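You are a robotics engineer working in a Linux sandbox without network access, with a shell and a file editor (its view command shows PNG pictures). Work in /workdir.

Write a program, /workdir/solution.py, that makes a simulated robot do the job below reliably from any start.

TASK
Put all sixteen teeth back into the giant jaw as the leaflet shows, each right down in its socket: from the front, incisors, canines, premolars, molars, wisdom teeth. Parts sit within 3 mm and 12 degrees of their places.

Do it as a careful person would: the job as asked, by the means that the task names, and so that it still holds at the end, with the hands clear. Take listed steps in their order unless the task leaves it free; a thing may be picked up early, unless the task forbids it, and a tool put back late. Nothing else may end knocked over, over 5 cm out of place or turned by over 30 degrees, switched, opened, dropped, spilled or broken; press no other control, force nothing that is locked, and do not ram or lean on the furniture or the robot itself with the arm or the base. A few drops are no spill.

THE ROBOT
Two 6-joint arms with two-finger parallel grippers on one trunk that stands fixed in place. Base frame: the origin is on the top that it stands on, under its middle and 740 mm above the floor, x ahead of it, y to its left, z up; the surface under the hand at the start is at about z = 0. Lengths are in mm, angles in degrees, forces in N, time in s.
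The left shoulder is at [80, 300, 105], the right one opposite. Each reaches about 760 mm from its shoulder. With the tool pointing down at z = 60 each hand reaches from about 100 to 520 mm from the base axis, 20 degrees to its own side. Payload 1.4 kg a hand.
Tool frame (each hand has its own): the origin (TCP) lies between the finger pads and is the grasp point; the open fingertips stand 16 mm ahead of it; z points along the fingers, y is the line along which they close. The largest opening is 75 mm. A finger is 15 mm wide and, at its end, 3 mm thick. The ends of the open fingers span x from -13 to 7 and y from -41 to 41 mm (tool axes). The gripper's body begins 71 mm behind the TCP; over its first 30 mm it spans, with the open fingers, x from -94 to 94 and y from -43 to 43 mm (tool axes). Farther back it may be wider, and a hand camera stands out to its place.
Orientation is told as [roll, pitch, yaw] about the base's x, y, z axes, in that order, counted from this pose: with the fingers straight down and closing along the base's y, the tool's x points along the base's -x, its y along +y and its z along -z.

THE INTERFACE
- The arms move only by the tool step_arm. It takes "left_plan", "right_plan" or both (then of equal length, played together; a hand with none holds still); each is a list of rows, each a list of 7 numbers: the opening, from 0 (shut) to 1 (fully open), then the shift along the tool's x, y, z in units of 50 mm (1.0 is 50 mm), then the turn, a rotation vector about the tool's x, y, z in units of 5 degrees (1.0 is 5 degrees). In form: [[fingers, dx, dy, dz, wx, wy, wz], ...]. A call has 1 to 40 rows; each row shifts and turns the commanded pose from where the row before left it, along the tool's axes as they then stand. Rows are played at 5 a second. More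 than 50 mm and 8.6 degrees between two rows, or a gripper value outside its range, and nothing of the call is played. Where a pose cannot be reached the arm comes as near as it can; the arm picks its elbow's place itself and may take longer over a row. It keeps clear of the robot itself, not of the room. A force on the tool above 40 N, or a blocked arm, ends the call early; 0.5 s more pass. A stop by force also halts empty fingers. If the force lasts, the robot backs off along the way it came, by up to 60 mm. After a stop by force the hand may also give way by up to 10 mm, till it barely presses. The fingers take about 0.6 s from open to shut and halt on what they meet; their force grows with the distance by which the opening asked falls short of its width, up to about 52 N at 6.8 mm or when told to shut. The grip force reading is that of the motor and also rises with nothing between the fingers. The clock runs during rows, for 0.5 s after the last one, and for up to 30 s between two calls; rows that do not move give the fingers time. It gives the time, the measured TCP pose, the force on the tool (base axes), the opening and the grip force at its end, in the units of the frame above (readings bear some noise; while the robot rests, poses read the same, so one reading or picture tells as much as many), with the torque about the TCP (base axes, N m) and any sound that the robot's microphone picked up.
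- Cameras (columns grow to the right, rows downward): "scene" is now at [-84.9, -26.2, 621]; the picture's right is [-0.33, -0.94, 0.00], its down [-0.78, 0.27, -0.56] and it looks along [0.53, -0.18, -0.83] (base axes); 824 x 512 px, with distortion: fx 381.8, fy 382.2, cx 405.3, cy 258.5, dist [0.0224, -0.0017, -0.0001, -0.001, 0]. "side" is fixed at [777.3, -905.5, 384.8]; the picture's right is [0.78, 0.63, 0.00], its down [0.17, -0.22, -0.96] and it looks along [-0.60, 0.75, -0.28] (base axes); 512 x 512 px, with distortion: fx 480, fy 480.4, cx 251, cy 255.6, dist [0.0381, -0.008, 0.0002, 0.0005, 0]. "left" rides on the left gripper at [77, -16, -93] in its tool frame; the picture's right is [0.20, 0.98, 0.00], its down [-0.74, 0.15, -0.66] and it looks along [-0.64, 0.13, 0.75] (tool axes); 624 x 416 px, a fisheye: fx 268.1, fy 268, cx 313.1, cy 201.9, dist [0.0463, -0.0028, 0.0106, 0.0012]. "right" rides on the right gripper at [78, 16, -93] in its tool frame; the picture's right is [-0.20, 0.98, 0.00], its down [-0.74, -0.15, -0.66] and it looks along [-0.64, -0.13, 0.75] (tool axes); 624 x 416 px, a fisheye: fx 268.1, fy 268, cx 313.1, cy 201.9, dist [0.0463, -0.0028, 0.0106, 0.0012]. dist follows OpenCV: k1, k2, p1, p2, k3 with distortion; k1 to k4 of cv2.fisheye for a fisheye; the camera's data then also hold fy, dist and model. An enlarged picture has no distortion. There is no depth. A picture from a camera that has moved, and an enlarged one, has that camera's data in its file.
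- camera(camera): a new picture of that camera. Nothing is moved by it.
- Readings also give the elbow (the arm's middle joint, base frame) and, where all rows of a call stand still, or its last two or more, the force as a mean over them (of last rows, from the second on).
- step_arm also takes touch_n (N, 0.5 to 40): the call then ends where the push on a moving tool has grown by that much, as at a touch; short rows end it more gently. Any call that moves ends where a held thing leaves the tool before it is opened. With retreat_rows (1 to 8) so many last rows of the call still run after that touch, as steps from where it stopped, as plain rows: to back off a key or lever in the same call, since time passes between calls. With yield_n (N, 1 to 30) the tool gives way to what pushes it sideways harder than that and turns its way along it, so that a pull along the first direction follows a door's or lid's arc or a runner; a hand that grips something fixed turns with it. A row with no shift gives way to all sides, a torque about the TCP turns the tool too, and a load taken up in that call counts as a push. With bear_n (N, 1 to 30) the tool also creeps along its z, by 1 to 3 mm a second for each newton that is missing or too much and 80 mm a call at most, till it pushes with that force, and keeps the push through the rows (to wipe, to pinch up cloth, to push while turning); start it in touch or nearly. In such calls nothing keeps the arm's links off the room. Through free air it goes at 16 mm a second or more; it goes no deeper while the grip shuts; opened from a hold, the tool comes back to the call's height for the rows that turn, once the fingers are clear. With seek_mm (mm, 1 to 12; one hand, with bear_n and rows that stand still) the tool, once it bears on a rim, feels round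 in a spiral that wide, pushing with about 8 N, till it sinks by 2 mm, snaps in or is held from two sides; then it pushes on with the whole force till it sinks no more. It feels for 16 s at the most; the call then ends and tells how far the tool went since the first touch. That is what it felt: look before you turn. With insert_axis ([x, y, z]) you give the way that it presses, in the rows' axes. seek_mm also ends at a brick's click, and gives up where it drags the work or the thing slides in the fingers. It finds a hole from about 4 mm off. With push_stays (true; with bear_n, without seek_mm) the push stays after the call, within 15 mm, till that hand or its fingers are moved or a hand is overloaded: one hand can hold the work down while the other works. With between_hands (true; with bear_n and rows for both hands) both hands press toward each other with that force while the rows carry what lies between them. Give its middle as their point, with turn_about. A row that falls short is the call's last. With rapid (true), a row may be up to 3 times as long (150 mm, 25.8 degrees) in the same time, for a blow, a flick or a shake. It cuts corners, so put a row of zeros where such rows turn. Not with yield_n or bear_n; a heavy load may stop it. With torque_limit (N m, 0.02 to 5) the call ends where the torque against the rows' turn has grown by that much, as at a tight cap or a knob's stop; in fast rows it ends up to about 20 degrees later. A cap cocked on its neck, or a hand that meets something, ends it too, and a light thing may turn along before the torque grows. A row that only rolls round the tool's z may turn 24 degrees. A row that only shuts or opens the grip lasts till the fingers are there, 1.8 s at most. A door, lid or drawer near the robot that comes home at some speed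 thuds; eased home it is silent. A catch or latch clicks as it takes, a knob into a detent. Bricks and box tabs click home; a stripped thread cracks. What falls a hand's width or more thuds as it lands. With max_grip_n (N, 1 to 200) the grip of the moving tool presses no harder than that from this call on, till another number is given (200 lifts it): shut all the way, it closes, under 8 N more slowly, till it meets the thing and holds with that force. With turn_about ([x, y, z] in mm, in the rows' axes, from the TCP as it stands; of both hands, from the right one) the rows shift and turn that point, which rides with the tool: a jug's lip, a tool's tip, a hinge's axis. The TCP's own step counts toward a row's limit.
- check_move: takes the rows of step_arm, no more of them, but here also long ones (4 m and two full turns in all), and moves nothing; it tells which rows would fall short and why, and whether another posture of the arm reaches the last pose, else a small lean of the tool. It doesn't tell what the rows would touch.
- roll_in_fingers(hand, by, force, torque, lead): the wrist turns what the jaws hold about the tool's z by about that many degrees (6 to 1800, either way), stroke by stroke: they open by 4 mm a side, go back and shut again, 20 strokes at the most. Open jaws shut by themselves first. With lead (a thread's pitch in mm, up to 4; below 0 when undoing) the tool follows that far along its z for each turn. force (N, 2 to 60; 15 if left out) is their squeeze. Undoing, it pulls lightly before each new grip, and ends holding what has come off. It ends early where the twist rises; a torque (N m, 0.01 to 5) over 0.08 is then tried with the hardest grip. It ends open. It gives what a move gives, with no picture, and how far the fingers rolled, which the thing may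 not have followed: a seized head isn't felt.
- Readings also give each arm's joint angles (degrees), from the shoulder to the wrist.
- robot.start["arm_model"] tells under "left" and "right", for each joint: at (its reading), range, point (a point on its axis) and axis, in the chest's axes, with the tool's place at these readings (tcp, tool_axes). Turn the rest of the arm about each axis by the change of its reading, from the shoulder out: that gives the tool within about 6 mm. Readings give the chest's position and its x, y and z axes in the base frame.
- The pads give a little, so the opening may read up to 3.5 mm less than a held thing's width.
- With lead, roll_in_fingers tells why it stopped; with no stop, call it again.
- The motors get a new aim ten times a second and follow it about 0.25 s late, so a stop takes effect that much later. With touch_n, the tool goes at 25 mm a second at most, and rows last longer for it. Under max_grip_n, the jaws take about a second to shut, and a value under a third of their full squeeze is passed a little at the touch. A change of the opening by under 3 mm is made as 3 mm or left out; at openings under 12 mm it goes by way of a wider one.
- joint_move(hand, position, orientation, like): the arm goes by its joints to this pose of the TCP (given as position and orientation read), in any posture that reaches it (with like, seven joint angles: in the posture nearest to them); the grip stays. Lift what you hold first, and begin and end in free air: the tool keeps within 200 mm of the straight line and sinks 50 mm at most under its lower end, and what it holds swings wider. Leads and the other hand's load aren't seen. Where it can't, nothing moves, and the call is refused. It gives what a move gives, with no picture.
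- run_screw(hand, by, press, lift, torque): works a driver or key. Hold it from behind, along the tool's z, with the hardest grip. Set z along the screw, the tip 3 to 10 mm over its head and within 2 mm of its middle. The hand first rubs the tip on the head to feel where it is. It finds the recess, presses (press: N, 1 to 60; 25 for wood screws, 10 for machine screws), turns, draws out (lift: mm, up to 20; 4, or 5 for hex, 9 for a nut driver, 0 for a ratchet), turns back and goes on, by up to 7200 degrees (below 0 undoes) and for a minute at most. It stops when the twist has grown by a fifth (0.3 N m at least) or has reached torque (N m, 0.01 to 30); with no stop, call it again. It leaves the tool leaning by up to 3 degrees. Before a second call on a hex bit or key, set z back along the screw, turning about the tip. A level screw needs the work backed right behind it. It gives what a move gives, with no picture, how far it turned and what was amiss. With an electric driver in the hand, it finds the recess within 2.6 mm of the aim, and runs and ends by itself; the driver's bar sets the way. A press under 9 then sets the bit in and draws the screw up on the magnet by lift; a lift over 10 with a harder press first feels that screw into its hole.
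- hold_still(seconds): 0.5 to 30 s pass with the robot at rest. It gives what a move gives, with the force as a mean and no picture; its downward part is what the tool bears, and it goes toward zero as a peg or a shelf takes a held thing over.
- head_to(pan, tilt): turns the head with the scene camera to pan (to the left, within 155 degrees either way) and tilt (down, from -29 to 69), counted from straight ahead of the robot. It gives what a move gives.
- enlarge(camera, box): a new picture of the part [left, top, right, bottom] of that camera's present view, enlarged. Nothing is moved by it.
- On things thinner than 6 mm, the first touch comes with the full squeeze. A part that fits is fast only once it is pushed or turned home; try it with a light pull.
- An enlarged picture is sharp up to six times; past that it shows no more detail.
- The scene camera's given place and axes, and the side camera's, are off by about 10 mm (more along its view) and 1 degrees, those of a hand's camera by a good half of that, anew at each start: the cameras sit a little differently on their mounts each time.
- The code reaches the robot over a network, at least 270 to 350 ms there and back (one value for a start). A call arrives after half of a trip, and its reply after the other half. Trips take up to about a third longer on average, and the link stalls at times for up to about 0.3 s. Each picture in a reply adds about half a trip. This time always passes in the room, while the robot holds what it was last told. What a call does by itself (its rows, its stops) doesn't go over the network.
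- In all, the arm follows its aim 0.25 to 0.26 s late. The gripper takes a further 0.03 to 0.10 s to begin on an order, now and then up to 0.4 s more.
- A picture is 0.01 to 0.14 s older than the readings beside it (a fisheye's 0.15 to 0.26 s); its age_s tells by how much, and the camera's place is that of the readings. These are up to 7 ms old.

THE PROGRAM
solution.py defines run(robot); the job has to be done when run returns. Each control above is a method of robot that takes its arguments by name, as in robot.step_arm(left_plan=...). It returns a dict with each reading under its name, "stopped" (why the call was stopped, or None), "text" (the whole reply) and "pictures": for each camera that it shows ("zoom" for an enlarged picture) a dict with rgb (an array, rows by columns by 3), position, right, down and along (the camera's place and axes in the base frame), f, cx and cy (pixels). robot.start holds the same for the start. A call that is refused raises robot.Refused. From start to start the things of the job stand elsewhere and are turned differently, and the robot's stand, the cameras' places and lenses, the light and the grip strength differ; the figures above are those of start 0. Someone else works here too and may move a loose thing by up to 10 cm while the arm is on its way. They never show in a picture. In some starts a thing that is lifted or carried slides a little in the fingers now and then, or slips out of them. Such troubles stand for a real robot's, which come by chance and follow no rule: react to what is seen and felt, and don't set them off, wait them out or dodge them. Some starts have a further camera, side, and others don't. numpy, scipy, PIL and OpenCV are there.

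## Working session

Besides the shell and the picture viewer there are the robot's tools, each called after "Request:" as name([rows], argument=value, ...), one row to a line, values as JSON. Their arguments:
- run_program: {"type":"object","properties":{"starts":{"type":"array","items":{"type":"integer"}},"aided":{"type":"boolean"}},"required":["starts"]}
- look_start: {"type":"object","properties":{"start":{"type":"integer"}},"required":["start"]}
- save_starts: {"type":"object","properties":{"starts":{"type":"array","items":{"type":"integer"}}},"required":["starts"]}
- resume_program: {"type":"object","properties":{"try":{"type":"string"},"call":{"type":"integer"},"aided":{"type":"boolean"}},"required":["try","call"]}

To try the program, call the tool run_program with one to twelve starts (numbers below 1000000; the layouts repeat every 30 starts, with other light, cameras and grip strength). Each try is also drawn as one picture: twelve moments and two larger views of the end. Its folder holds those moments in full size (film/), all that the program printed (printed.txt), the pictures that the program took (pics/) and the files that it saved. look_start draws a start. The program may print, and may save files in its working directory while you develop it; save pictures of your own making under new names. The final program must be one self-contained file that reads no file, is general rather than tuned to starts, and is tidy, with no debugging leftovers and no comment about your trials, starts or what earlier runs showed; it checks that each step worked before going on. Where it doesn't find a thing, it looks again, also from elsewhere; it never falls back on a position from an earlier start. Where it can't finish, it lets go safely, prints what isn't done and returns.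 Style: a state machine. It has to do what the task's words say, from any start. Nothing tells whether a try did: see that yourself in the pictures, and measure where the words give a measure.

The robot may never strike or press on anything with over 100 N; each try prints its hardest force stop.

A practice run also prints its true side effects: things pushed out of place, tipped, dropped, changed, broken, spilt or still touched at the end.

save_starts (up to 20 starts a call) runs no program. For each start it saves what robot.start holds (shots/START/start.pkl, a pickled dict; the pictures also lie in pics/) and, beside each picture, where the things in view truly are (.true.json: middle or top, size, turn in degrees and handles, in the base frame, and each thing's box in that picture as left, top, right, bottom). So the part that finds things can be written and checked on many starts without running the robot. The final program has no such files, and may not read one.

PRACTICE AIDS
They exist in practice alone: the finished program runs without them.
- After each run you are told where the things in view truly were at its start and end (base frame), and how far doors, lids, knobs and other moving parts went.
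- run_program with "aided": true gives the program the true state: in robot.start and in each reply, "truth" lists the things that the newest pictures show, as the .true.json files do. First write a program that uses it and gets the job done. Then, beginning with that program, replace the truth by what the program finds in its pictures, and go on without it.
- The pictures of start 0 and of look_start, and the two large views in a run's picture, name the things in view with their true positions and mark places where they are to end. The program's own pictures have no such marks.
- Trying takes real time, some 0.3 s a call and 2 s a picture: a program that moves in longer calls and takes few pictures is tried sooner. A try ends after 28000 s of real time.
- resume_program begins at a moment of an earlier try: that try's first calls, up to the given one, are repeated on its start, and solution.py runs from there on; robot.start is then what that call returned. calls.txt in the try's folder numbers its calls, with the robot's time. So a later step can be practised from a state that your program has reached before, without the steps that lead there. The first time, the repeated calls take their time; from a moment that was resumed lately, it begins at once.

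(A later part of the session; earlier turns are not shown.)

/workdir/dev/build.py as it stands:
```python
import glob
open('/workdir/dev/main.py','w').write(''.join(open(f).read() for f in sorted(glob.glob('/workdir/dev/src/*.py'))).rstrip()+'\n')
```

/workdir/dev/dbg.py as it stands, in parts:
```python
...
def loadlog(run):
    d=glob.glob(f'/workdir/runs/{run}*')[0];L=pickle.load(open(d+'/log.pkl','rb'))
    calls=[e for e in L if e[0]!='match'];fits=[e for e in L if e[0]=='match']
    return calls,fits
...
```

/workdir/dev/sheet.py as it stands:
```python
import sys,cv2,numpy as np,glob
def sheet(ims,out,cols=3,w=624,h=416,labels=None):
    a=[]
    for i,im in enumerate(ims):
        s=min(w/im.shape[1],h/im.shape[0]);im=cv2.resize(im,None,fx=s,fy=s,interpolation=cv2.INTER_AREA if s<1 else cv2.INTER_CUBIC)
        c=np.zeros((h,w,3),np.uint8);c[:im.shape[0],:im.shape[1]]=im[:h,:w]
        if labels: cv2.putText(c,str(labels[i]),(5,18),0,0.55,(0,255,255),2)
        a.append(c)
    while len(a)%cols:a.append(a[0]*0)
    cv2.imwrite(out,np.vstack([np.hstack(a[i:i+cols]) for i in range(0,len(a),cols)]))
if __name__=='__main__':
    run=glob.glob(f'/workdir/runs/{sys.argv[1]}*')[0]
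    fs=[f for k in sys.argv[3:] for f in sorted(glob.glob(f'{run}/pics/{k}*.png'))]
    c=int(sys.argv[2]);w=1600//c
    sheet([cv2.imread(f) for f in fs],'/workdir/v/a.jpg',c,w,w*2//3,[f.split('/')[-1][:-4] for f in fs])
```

Request:
run_program(starts=[2,3,4,5,6,7], aided=true)

```text
start 2: the program ran to its end; ended at 1696 s after 921 calls; force stops 1, the hardest at 40 N; side effects: none; picture: runs/020_start2/film.png
truly, at the start (base frame, mm): premolar tooth middle [287.0, 196.0, 32.0], turned -90.0 degrees; incisor tooth middle [287.0, 140.0, 34.0], turned -90.0 degrees; molar tooth middle [287.0, 84.0, 31.0], turned -90.0 degrees; canine tooth middle [287.0, 28.0, 37.0], turned -90.0 degrees; molar tooth middle [353.0, 196.0, 31.0], turned -90.0 degrees; wisdom tooth middle [353.0, 140.0, 30.0], turned -90.0 degrees; incisor tooth middle [353.0, 84.0, 34.0], turned -90.0 degrees; premolar tooth middle [353.0, 28.0, 32.0], turned -90.0 degrees; incisor tooth middle [287.0, -348.0, 34.0], turned -90.0 degrees; molar tooth middle [287.0, -404.0, 31.0], turned -90.0 degrees; premolar tooth middle [287.0, -460.0, 32.0], turned -90.0 degrees; incisor tooth middle [287.0, -516.0, 34.0], turned -90.0 degrees; wisdom tooth middle [353.0, -348.0, 30.0], turned -90.0 degrees; premolar tooth middle [353.0, -404.0, 32.0], turned -90.0 degrees; canine tooth middle [353.0, -460.0, 37.0], turned -90.0 degrees; molar tooth middle [353.0, -516.0, 31.0], turned -90.0 degrees
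truly, at the end (base frame, mm): premolar tooth middle [280.0, -91.0, 46.0], turned -158.0 degrees; incisor tooth middle [223.0, -150.0, 48.0], turned -97.0 degrees; molar tooth middle [308.0, -81.0, 45.0], turned -162.0 degrees; canine tooth middle [240.0, -115.0, 51.0], turned -137.0 degrees; molar tooth middle [343.0, -72.0, 45.0], turned -168.0 degrees; wisdom tooth middle [376.0, -66.0, 44.0], turned -171.0 degrees; incisor tooth middle [228.0, -132.0, 48.0], turned -113.0 degrees; premolar tooth middle [259.0, -102.0, 46.0], turned -152.0 degrees; incisor tooth middle [222.0, -170.0, 48.0], turned -84.0 degrees; molar tooth middle [343.0, -247.0, 45.0], turned -11.0 degrees; premolar tooth middle [258.0, -219.0, 46.0], turned -28.0 degrees; incisor tooth middle [228.0, -189.0, 48.0], turned -65.0 degrees; wisdom tooth middle [375.0, -254.0, 44.0], turned 175.0 degrees; premolar tooth middle [280.0, -229.0, 46.0], turned -22.0 degrees; canine tooth middle [240.0, -205.0, 51.0], turned -44.0 degrees; molar tooth middle [308.0, -239.0, 45.0], turned -16.0 degrees
[102] Trouble: dropped
[338] Trouble: dropped
[515] Trouble: dropped
[521] Trouble: the molar was not in its place
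[559] Trouble: the molar was not in its place
12 notes; real 1474s

start 3: the program ran to its end; ended at 1645 s after 896 calls; force stops 0; side effects: none; picture: runs/020_start3/film.png
truly, at the start (base frame, mm): premolar tooth middle [287.0, 196.0, 32.0], turned -90.0 degrees; incisor tooth middle [287.0, 140.0, 34.0], turned -90.0 degrees; molar tooth middle [287.0, 84.0, 31.0], turned -90.0 degrees; canine tooth middle [287.0, 28.0, 37.0], turned -90.0 degrees; molar tooth middle [353.0, 196.0, 31.0], turned -90.0 degrees; wisdom tooth middle [353.0, 140.0, 30.0], turned -90.0 degrees; incisor tooth middle [353.0, 84.0, 34.0], turned -90.0 degrees; premolar tooth middle [353.0, 28.0, 32.0], turned -90.0 degrees; incisor tooth middle [287.0, -348.0, 34.0], turned -90.0 degrees; molar tooth middle [287.0, -404.0, 31.0], turned -90.0 degrees; premolar tooth middle [287.0, -460.0, 32.0], turned -90.0 degrees; incisor tooth middle [287.0, -516.0, 34.0], turned -90.0 degrees; wisdom tooth middle [353.0, -348.0, 30.0], turned -90.0 degrees; premolar tooth middle [353.0, -404.0, 32.0], turned -90.0 degrees; canine tooth middle [353.0, -460.0, 37.0], turned -90.0 degrees; molar tooth middle [353.0, -516.0, 31.0], turned -90.0 degrees
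truly, at the end (base frame, mm): premolar tooth middle [280.0, -91.0, 46.0], turned -158.0 degrees; incisor tooth middle [222.0, -150.0, 48.0], turned 83.0 degrees; molar tooth middle [309.0, -81.0, 45.0], turned -162.0 degrees; canine tooth middle [240.0, -115.0, 51.0], turned 41.0 degrees; molar tooth middle [342.0, -72.0, 45.0], turned 13.0 degrees; wisdom tooth middle [376.0, -67.0, 44.0], turned -171.0 degrees; incisor tooth middle [228.0, -131.0, 48.0], turned -114.0 degrees; premolar tooth middle [259.0, -101.0, 46.0], turned -153.0 degrees; incisor tooth middle [222.0, -170.0, 48.0], turned -83.0 degrees; molar tooth middle [308.0, -238.0, 45.0], turned -16.0 degrees; premolar tooth middle [258.0, -219.0, 46.0], turned -28.0 degrees; incisor tooth middle [227.0, -189.0, 48.0], turned -65.0 degrees; wisdom tooth middle [376.0, -253.0, 44.0], turned -7.0 degrees; premolar tooth middle [280.0, -229.0, 46.0], turned -22.0 degrees; canine tooth middle [240.0, -205.0, 51.0], turned -43.0 degrees; molar tooth middle [343.0, -247.0, 45.0], turned -12.0 degrees
[73] Trouble: dropped
[282] Trouble: dropped
[455] Trouble: dropped
[487] Trouble: the premolar was not in its place
[694] Trouble: dropped
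7 notes; real 1394s

start 4: the program ran to its end; ended at 1726 s after 921 calls; force stops 0; side effects: none; picture: runs/020_start4/film.png
truly, at the start (base frame, mm): premolar tooth middle [287.0, 196.0, 32.0], turned -90.0 degrees; incisor tooth middle [287.0, 140.0, 34.0], turned -90.0 degrees; molar tooth middle [287.0, 84.0, 31.0], turned -90.0 degrees; canine tooth middle [287.0, 28.0, 37.0], turned -90.0 degrees; molar tooth middle [353.0, 196.0, 31.0], turned -90.0 degrees; wisdom tooth middle [353.0, 140.0, 30.0], turned -90.0 degrees; incisor tooth middle [353.0, 84.0, 34.0], turned -90.0 degrees; premolar tooth middle [353.0, 28.0, 32.0], turned -90.0 degrees; incisor tooth middle [287.0, -348.0, 34.0], turned -90.0 degrees; molar tooth middle [287.0, -404.0, 31.0], turned -90.0 degrees; premolar tooth middle [287.0, -460.0, 32.0], turned -90.0 degrees; incisor tooth middle [287.0, -516.0, 34.0], turned -90.0 degrees; wisdom tooth middle [353.0, -348.0, 30.0], turned -90.0 degrees; premolar tooth middle [353.0, -404.0, 32.0], turned -90.0 degrees; canine tooth middle [353.0, -460.0, 37.0], turned -90.0 degrees; molar tooth middle [353.0, -516.0, 31.0], turned -90.0 degrees
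truly, at the end (base frame, mm): premolar tooth middle [281.0, -91.0, 46.0], turned -158.0 degrees; incisor tooth middle [227.0, -131.0, 48.0], turned -114.0 degrees; molar tooth middle [308.0, -82.0, 45.0], turned -162.0 degrees; canine tooth middle [239.0, -206.0, 51.0], turned -43.0 degrees; molar tooth middle [343.0, -73.0, 45.0], turned -167.0 degrees; wisdom tooth middle [376.0, -66.0, 44.0], turned -172.0 degrees; incisor tooth middle [222.0, -151.0, 48.0], turned -97.0 degrees; premolar tooth middle [259.0, -101.0, 46.0], turned -152.0 degrees; incisor tooth middle [222.0, -170.0, 48.0], turned -83.0 degrees; molar tooth middle [308.0, -239.0, 45.0], turned -16.0 degrees; premolar tooth middle [258.0, -219.0, 46.0], turned -28.0 degrees; incisor tooth middle [227.0, -188.0, 48.0], turned -65.0 degrees; wisdom tooth middle [376.0, -254.0, 44.0], turned -7.0 degrees; premolar tooth middle [280.0, -229.0, 46.0], turned -25.0 degrees; canine tooth middle [240.0, -115.0, 51.0], turned -134.0 degrees; molar tooth middle [343.0, -247.0, 45.0], turned 169.0 degrees
[48] Trouble: dropped
[73] Trouble: the right arm was stopped on its way: it found no way there; nothing moved
[305] Trouble: dropped
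[328] Trouble: the canine was not in its place
[615] Trouble: dropped
7 notes; real 1514s

start 5: the program ran to its end; ended at 2117 s after 1077 calls; force stops 0; side effects: none; picture: runs/020_start5/film.png
truly, at the start (base frame, mm): premolar tooth middle [287.0, 196.0, 32.0], turned -90.0 degrees; incisor tooth middle [287.0, 140.0, 34.0], turned -90.0 degrees; molar tooth middle [287.0, 84.0, 31.0], turned -90.0 degrees; canine tooth middle [287.0, 28.0, 37.0], turned -90.0 degrees; molar tooth middle [353.0, 196.0, 31.0], turned -90.0 degrees; wisdom tooth middle [353.0, 140.0, 30.0], turned -90.0 degrees; incisor tooth middle [353.0, 84.0, 34.0], turned -90.0 degrees; premolar tooth middle [353.0, 28.0, 32.0], turned -90.0 degrees; incisor tooth middle [287.0, -348.0, 34.0], turned -90.0 degrees; molar tooth middle [287.0, -404.0, 31.0], turned -90.0 degrees; premolar tooth middle [287.0, -460.0, 32.0], turned -90.0 degrees; incisor tooth middle [287.0, -516.0, 34.0], turned -90.0 degrees; wisdom tooth middle [353.0, -348.0, 30.0], turned -90.0 degrees; premolar tooth middle [353.0, -404.0, 32.0], turned -90.0 degrees; canine tooth middle [353.0, -460.0, 37.0], turned -90.0 degrees; molar tooth middle [353.0, -516.0, 31.0], turned -90.0 degrees
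truly, at the end (base frame, mm): premolar tooth middle [280.0, -91.0, 46.0], turned -156.0 degrees; incisor tooth middle [227.0, -131.0, 48.0], turned 65.0 degrees; molar tooth middle [309.0, -81.0, 45.0], turned -160.0 degrees; canine tooth middle [240.0, -114.0, 51.0], turned -138.0 degrees; molar tooth middle [343.0, -72.0, 45.0], turned -167.0 degrees; wisdom tooth middle [483.0, 174.0, 10.0], turned -58.0 degrees; incisor tooth middle [222.0, -150.0, 48.0], turned -97.0 degrees; premolar tooth middle [258.0, -101.0, 46.0], turned -153.0 degrees; incisor tooth middle [223.0, -169.0, 48.0], turned -85.0 degrees; molar tooth middle [308.0, -238.0, 45.0], turned -16.0 degrees; premolar tooth middle [259.0, -218.0, 46.0], turned -31.0 degrees; incisor tooth middle [228.0, -189.0, 48.0], turned -70.0 degrees; wisdom tooth middle [375.0, -254.0, 44.0], turned -5.0 degrees; premolar tooth middle [280.0, -228.0, 46.0], turned -25.0 degrees; canine tooth middle [239.0, -205.0, 51.0], turned -43.0 degrees; molar tooth middle [343.0, -247.0, 45.0], turned -11.0 degrees
[134] Trouble: dropped
[194] Trouble: the incisor could not be brought over its place
[354] Trouble: dropped
[580] Trouble: dropped
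[793] Trouble: dropped
11 notes; real 1661s

start 6: the program ran to its end; ended at 1728 s after 984 calls; force stops 1, the hardest at 40 N; side effects: none; picture: runs/020_start6/film.png
truly, at the start (base frame, mm): premolar tooth middle [287.0, 196.0, 32.0], turned -90.0 degrees; incisor tooth middle [287.0, 140.0, 34.0], turned -90.0 degrees; molar tooth middle [287.0, 84.0, 31.0], turned -90.0 degrees; canine tooth middle [287.0, 28.0, 37.0], turned -90.0 degrees; molar tooth middle [353.0, 196.0, 31.0], turned -90.0 degrees; wisdom tooth middle [353.0, 140.0, 30.0], turned -90.0 degrees; incisor tooth middle [353.0, 84.0, 34.0], turned -90.0 degrees; premolar tooth middle [353.0, 28.0, 32.0], turned -90.0 degrees; incisor tooth middle [287.0, -348.0, 34.0], turned -90.0 degrees; molar tooth middle [287.0, -404.0, 31.0], turned -90.0 degrees; premolar tooth middle [287.0, -460.0, 32.0], turned -90.0 degrees; incisor tooth middle [287.0, -516.0, 34.0], turned -90.0 degrees; wisdom tooth middle [353.0, -348.0, 30.0], turned -90.0 degrees; premolar tooth middle [353.0, -404.0, 32.0], turned -90.0 degrees; canine tooth middle [353.0, -460.0, 37.0], turned -90.0 degrees; molar tooth middle [353.0, -516.0, 31.0], turned -90.0 degrees
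truly, at the end (base frame, mm): premolar tooth middle [274.0, -75.0, 46.0], turned -155.0 degrees; incisor tooth middle [221.0, -138.0, 48.0], turned -92.0 degrees; molar tooth middle [302.0, -63.0, 45.0], turned -160.0 degrees; canine tooth middle [236.0, -102.0, 51.0], turned -132.0 degrees; molar tooth middle [336.0, -51.0, 45.0], turned -165.0 degrees; wisdom tooth middle [368.0, -43.0, 44.0], turned -168.0 degrees; incisor tooth middle [225.0, -119.0, 48.0], turned -110.0 degrees; premolar tooth middle [254.0, -87.0, 46.0], turned -150.0 degrees; incisor tooth middle [223.0, -158.0, 48.0], turned -79.0 degrees; molar tooth middle [314.0, -219.0, 45.0], turned 167.0 degrees; premolar tooth middle [264.0, -204.0, 46.0], turned 156.0 degrees; incisor tooth middle [230.0, -176.0, 48.0], turned -63.0 degrees; wisdom tooth middle [383.0, -229.0, 44.0], turned 177.0 degrees; premolar tooth middle [286.0, -212.0, 46.0], turned -18.0 degrees; canine tooth middle [244.0, -192.0, 51.0], turned -40.0 degrees; molar tooth middle [350.0, -226.0, 45.0], turned -6.0 degrees
[98] Trouble: dropped
[290] Trouble: dropped
[492] Trouble: dropped
[689] Trouble: dropped
[796] Trouble: the wisdom tooth was not in its place
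7 notes; real 1437s

start 7: the program ran to its end; ended at 1410 s after 750 calls; force stops 0; side effects: none; picture: runs/020_start7/film.png
truly, at the start (base frame, mm): premolar tooth middle [287.0, 196.0, 32.0], turned -90.0 degrees; incisor tooth middle [287.0, 140.0, 34.0], turned -90.0 degrees; molar tooth middle [287.0, 84.0, 31.0], turned -90.0 degrees; canine tooth middle [287.0, 28.0, 37.0], turned -90.0 degrees; molar tooth middle [353.0, 196.0, 31.0], turned -90.0 degrees; wisdom tooth middle [353.0, 140.0, 30.0], turned -90.0 degrees; incisor tooth middle [353.0, 84.0, 34.0], turned -90.0 degrees; premolar tooth middle [353.0, 28.0, 32.0], turned -90.0 degrees; incisor tooth middle [287.0, -348.0, 34.0], turned -90.0 degrees; molar tooth middle [287.0, -404.0, 31.0], turned -90.0 degrees; premolar tooth middle [287.0, -460.0, 32.0], turned -90.0 degrees; incisor tooth middle [287.0, -516.0, 34.0], turned -90.0 degrees; wisdom tooth middle [353.0, -348.0, 30.0], turned -90.0 degrees; premolar tooth middle [353.0, -404.0, 32.0], turned -90.0 degrees; canine tooth middle [353.0, -460.0, 37.0], turned -90.0 degrees; molar tooth middle [353.0, -516.0, 31.0], turned -90.0 degrees
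truly, at the end (base frame, mm): premolar tooth middle [280.0, -91.0, 46.0], turned 22.0 degrees; incisor tooth middle [223.0, -150.0, 48.0], turned 82.0 degrees; molar tooth middle [308.0, -82.0, 45.0], turned -162.0 degrees; canine tooth middle [240.0, -115.0, 51.0], turned -135.0 degrees; molar tooth middle [343.0, -73.0, 45.0], turned -168.0 degrees; wisdom tooth middle [375.0, -67.0, 44.0], turned -169.0 degrees; incisor tooth middle [227.0, -132.0, 48.0], turned -115.0 degrees; premolar tooth middle [258.0, -102.0, 46.0], turned -153.0 degrees; incisor tooth middle [222.0, -170.0, 48.0], turned -83.0 degrees; molar tooth middle [308.0, -238.0, 45.0], turned -16.0 degrees; premolar tooth middle [258.0, -219.0, 46.0], turned -28.0 degrees; incisor tooth middle [227.0, -189.0, 48.0], turned -66.0 degrees; wisdom tooth middle [376.0, -254.0, 44.0], turned -7.0 degrees; premolar tooth middle [280.0, -229.0, 46.0], turned -22.0 degrees; canine tooth middle [240.0, -206.0, 51.0], turned -44.0 degrees; molar tooth middle [343.0, -247.0, 45.0], turned -11.0 degrees
[78] SOUND ['heard: thud']
[79] Trouble: dropped
[261] Trouble: dropped
[458] Trouble: dropped
[630] Trouble: dropped
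6 notes; real 1133s
```

```bash
cd /workdir/dev; python ds.py 020 | cut -c1-620
```

```text
020_start2 
 102 DROP  inci . . . found(127,-372,9 t89 l) >bed found(188,1,8 t88 l) >site/18 chk(z0) chk(z1) 
 338 DROP  prem found(284,-340,41 t81 l) >site/0 chk(z1) chk(z0) 
 515 DROP  mola found(319,-290,13 t76 l) RAKEright[-80.-0.-0.] !521  molar was not in its place ! found(320,-291,13 t76 l) RAKEright[-60.-0.-0.] found(271,-292,14 t78 l) !559  molar was not in its place ! found(271,-292,14 t78 l) !575  molar was not in its place ! found(270,-292,14 t77 l) !595  molar was not in its place ! found(270,-292,14 t78 l) chk(z0) !644  molar was not in its place ! found(271,-292,14 t78 l) !654  molar was not in its place ! found(271,-292,14 t78 l) >site/18 chk(z1) chk(z0) 
 826 DROP  wisd found(345,-348,43 t76 l) >site/9 !842  wisdom tooth was not seen in fingers ! >site/9 chk(z-1) chk(z0) 
 INSPECT !921  All sixteen teeth sit in jaw. !
020_start3 
 73 DROP  inci . found(133,29,10 t99 l) >bed found(182,140,11 t101 l) >site/18 chk(z-1) chk(z0) 
 282 DROP  cani found(221,-26,12 t96 l) >site/18 chk(z-0) chk(z1) 
 455 DROP  prem . . . . found(344,87,36 t5 s) !487  premolar was not in its place ! found(292,184,41 t82 l) >site/0 chk(z-1) chk(z-0) 
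 694 DROP  mola . . . . . . . . . . . . . . . . . . . !754  The molar was not found. ! chk(z0) chk(z0) 
 INSPECT . found(140,220,14 t75 l) >site/9 
 INSPECT !896  All sixteen teeth sit in jaw. !
020_start4 
 48 DROP  inci . found(180,-284,9 t103 l) !73  right arm was stopped on its way: it found no w! >bed found(188,1,11 t102 l) >bed found(198,9,9 t87 l) >site/18 chk169? found(286,-358,48 t21 s) >site/0 chk(z1) chk(z0) 
 305 DROP  cani found(291,-311,11 t97 l) RAKEright[-29.-6.-0.] found(279,-313,11 t89 l) RAKEright[-120.-0.-0.] !328  canine was not in its place ! found(278,-313,11 t84 l) RAKEright[-29.-6.-0.] . found(259,-314,12 t90 l) RAKEright[-29.-6.-0.] found(242,-310,11 t93 l) >bed found(187,5,15 t96 l) chk(z1) >bed found(150,-133,14 t95 l) >site/9 chk(z-0) chk(z-0) 
 615 DROP  prem found(279,-232,47 t1 s) chk(z0) chk(z0) 
 728 DROP  mola found(349,-613,15 t77 l) >site/9 chk(z0) chk(z1) 
 INSPECT !920  All sixteen teeth sit in jaw. !
020_start5 
 134 DROP  inci found(257,-40,8 t87 l) >bed found(196,137,11 t90 l) >site/9 !194  incisor could not be brought over its place ! >site/18 chk(z0) chk(z0) 
 354 DROP  prem . found(205,57,12 t83 l) >site/18 chk(z-0) chk(z-0) 
 580 DROP  mola . found(131,-122,15 t74 l) >site/9 chk(z1) chk(z1) 
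 793 DROP  wisd . . . . . . . . . . . . . . . . . . . . . !862  The wisdom tooth was not found. ! 
 INSPECT . . . . . . found(288,22,30 t16 s) !901  wisdom tooth was not in its place ! . . . . . . . . . . . . . . . . . . . . . !969  The wisdom tooth was not found. ! 
 INSPECT . . . . . . found(293,21,30 t16 s) !1009  wisdom tooth was not in its place ! . . . . . . . . . . . . . . . . . . . . . !1076  The wisdom tooth was not found. ! !1076  Not done: wisdom tooth !
020_start6 
 98 DROP  inci . found(165,-447,9 t98 l) >site/18 chk(z-0) chk(z0) 
 290 DROP  prem found(284,-368,40 t82 l) >site/9 chk(z1) chk(z-0) 
 492 DROP  mola found(363,-462,44 t77 l) >site/9 chk(z-0) chk(z0) 
 689 DROP  wisd . found(374,-303,8 t76 l) chk(z1) 
 INSPECT . found(374,-303,8 t76 l) 
 INSPECT . found(373,-303,8 t76 l) RAKEright[30.0.-0.] !796  wisdom tooth was not in its place ! . found(373,-303,8 t76 l) RAKEright[-30.-0.-0.] . found(347,-295,16 t76 l) !869  wisdom tooth did not come along ! . found(349,-297,8 t75 l) >bed found(144,74,14 t73 l) >site/0 chk(z2) chk(z-0) !983  All sixteen teeth sit in jaw. !
020_start7 !78  SOUND ['heard: thud'] ! 
 79 DROP  inci found(221,-69,8 t86 l) >site/9 chk(z1) chk(z-0) 
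 261 DROP  cani found(245,-17,9 t81 l) >bed found(152,-67,10 t82 l) >site/0 chk(z-0) chk(z-0) 
 458 DROP  prem found(351,87,40 t81 l) >site/18 chk(z0) chk(z-0) 
 630 DROP  mola found(347,182,55 t4 l) >site/0 chk(z-0) chk(z-0) 
 INSPECT !750  All sixteen teeth sit in jaw. !
```

```bash
cd /workdir/dev; for s in 2 6; do echo "# $s"; grep -E "STOP [a-zA-Z]" ../runs/020_start$s/log.txt | sed -E 's/ +/ /g; s/stopped in row/row/; s/the force on the tool//' | cut -c1-175; done
```

```text
# 2
[ 317 594.5] play r 3 pos [ 235.6 -120.1 65.8] lag [ 0.8 3. 11.1] F [0.2, 1.0, -1.2] w 21.0 22.1 STOP row 3 (right hand):  passed its limit at 40 N (the readings are from afte
# 6
[ 522 943.3] play r 3 pos [ 289. -398.9 45.9] lag [-0.2 7.2 11.7] F [-0.1, -0.1, 0.0] w 28.8 26.2 STOP row 3 (right hand):  changed by as much as was asked; the commanded pose
[ 869 1509.5] play r 6 pos [ 318.7 -278.9 39. ] lag [-2. 2.9 0.4] F [-2.0, -0.1, -0.9] w 0.0 30.1 STOP row 6 (right hand): the held thing left the tool; the commanded pose is 
[ 948 1665.3] play r 3 pos [ 352.4 -344.5 35.7] lag [0.2 0.7 8.4] F [-1.6, -0.3, -0.1] w 27.0 21.4 STOP row 3 (right hand):  passed its limit at 40 N (the readings are from af
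```

```bash
cd /workdir/dev; sed -n '/^\[ 78[0-9]/,/^\[ 87[0-9]/p' ../runs/020_start6/log.txt | grep -v -E "play|fit_loose|whiteness" | sed -E 's/ +/ /g; s/ sd .*//; s/^\[ ?([0-9]+) [0-9. ]+\]/\1/' | cut -c1-150 | head -48;  python - <<'EOF'
from dbg import *
C,F=loadlog('020_start6');last=None
for i,c in enumerate(C):
    for t in c[2].get('truth') or []:
        if t['name'].startswith('mol') and abs(t['centre'][0]-345)<12 and -255<t['centre'][1]<-215 and t['centre'][2]<47:
            if last is None or np.linalg.norm(np.subtract(t['centre'],last))>1.5: print(i,t['centre'],end='; ');last=t['centre']
print()
for n in(311,314,315,316,317,318):
    print([l.strip()[:150] for l in open('../runs/020_start2/log.txt') if l.startswith(f'[{n:4d}') and 'play' in l][0])
EOF
```

```text
609 [343.0, -247.0, 46.0]; 835 [350.0, -226.0, 45.0]; 
[ 311  586.1]       play r 2 pos [ 236.  -121.6   77.1] lag [-0.6  0.2 -1.8] F [-1.4, -0.1, -0.5] w 21.0 22.3
[ 314  589.9]       play r 3 pos [ 237.2 -121.3   76.5] lag [1.1 1.4 0.7] F [-0.8, 0.5, 3.1] w 21.0 22.5
[ 315  591.3]       play r 3 pos [ 237.2 -121.4   76.2] lag [1.5 1.3 6.2] F [-0.4, 1.4, 7.2] w 21.0 22.5
[ 316  593.0]       play r 4 pos [ 236.6 -121.3   75.7] lag [ 1.6  1.6 14.2] F [-1.5, -0.9, 11.6] w 21.0 22.4
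[ 317  594.5]       play r 3 pos [ 235.6 -120.1   65.8] lag [ 0.8  3.  11.1] F [0.2, 1.0, -1.2] w 21.0 22.1 STOP stopped in row 3 (right hand): the fo
[ 318  595.8]       play r 2 pos [ 236.2 -120.5   65.6] lag [-0.2  1.  -0.3] F [-0.2, 0.2, 0.6] w 21.0 22.0
```

```bash
cd /workdir/dev; python build.py; wc -l main.py src/*.py v1_solution.py; ls /workdir/runs | tail -8; head -c 600 /workdir/solution.py
```

```text
  1741 main.py
    99 src/a_geometry.py
   124 src/b_shapes.py
   221 src/c_vision.py
   196 src/d_things.py
   275 src/e_arm.py
   150 src/f_survey.py
   159 src/g_plan.py
   517 src/h_job.py
  1290 v1_solution.py
  4772 total
019_start0
019_start1
020_start2
020_start3
020_start4
020_start5
020_start6
020_start7
import sys; sys.path.insert(0,'/workdir/dev')
import wrap, numpy as np, os
def hook(m):
    seed=int(os.getcwd().split('start')[-1]);rng=np.random.default_rng(seed)
    oc=m.Job.carry;seen=set()
    def carry(s):
        k=s.jaw.sites.index(s.socket)
        if k in seen or (k+seed)%4: return oc(s)
        seen.add(k);arm=s.hop.arm
        goal=s.over_seat(m.ROOT+25+m.HEADROOM);start=s.estimator.tool(arm)
        start=m.raised(start,goal[2,3]-start[2,3]);share=rng.uniform(0,1)
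        s.travel(arm,arm.chain.between(start,goal,share))
        w=s.carried_pose()[:3,3]
        arm.set_fingers(ar
```

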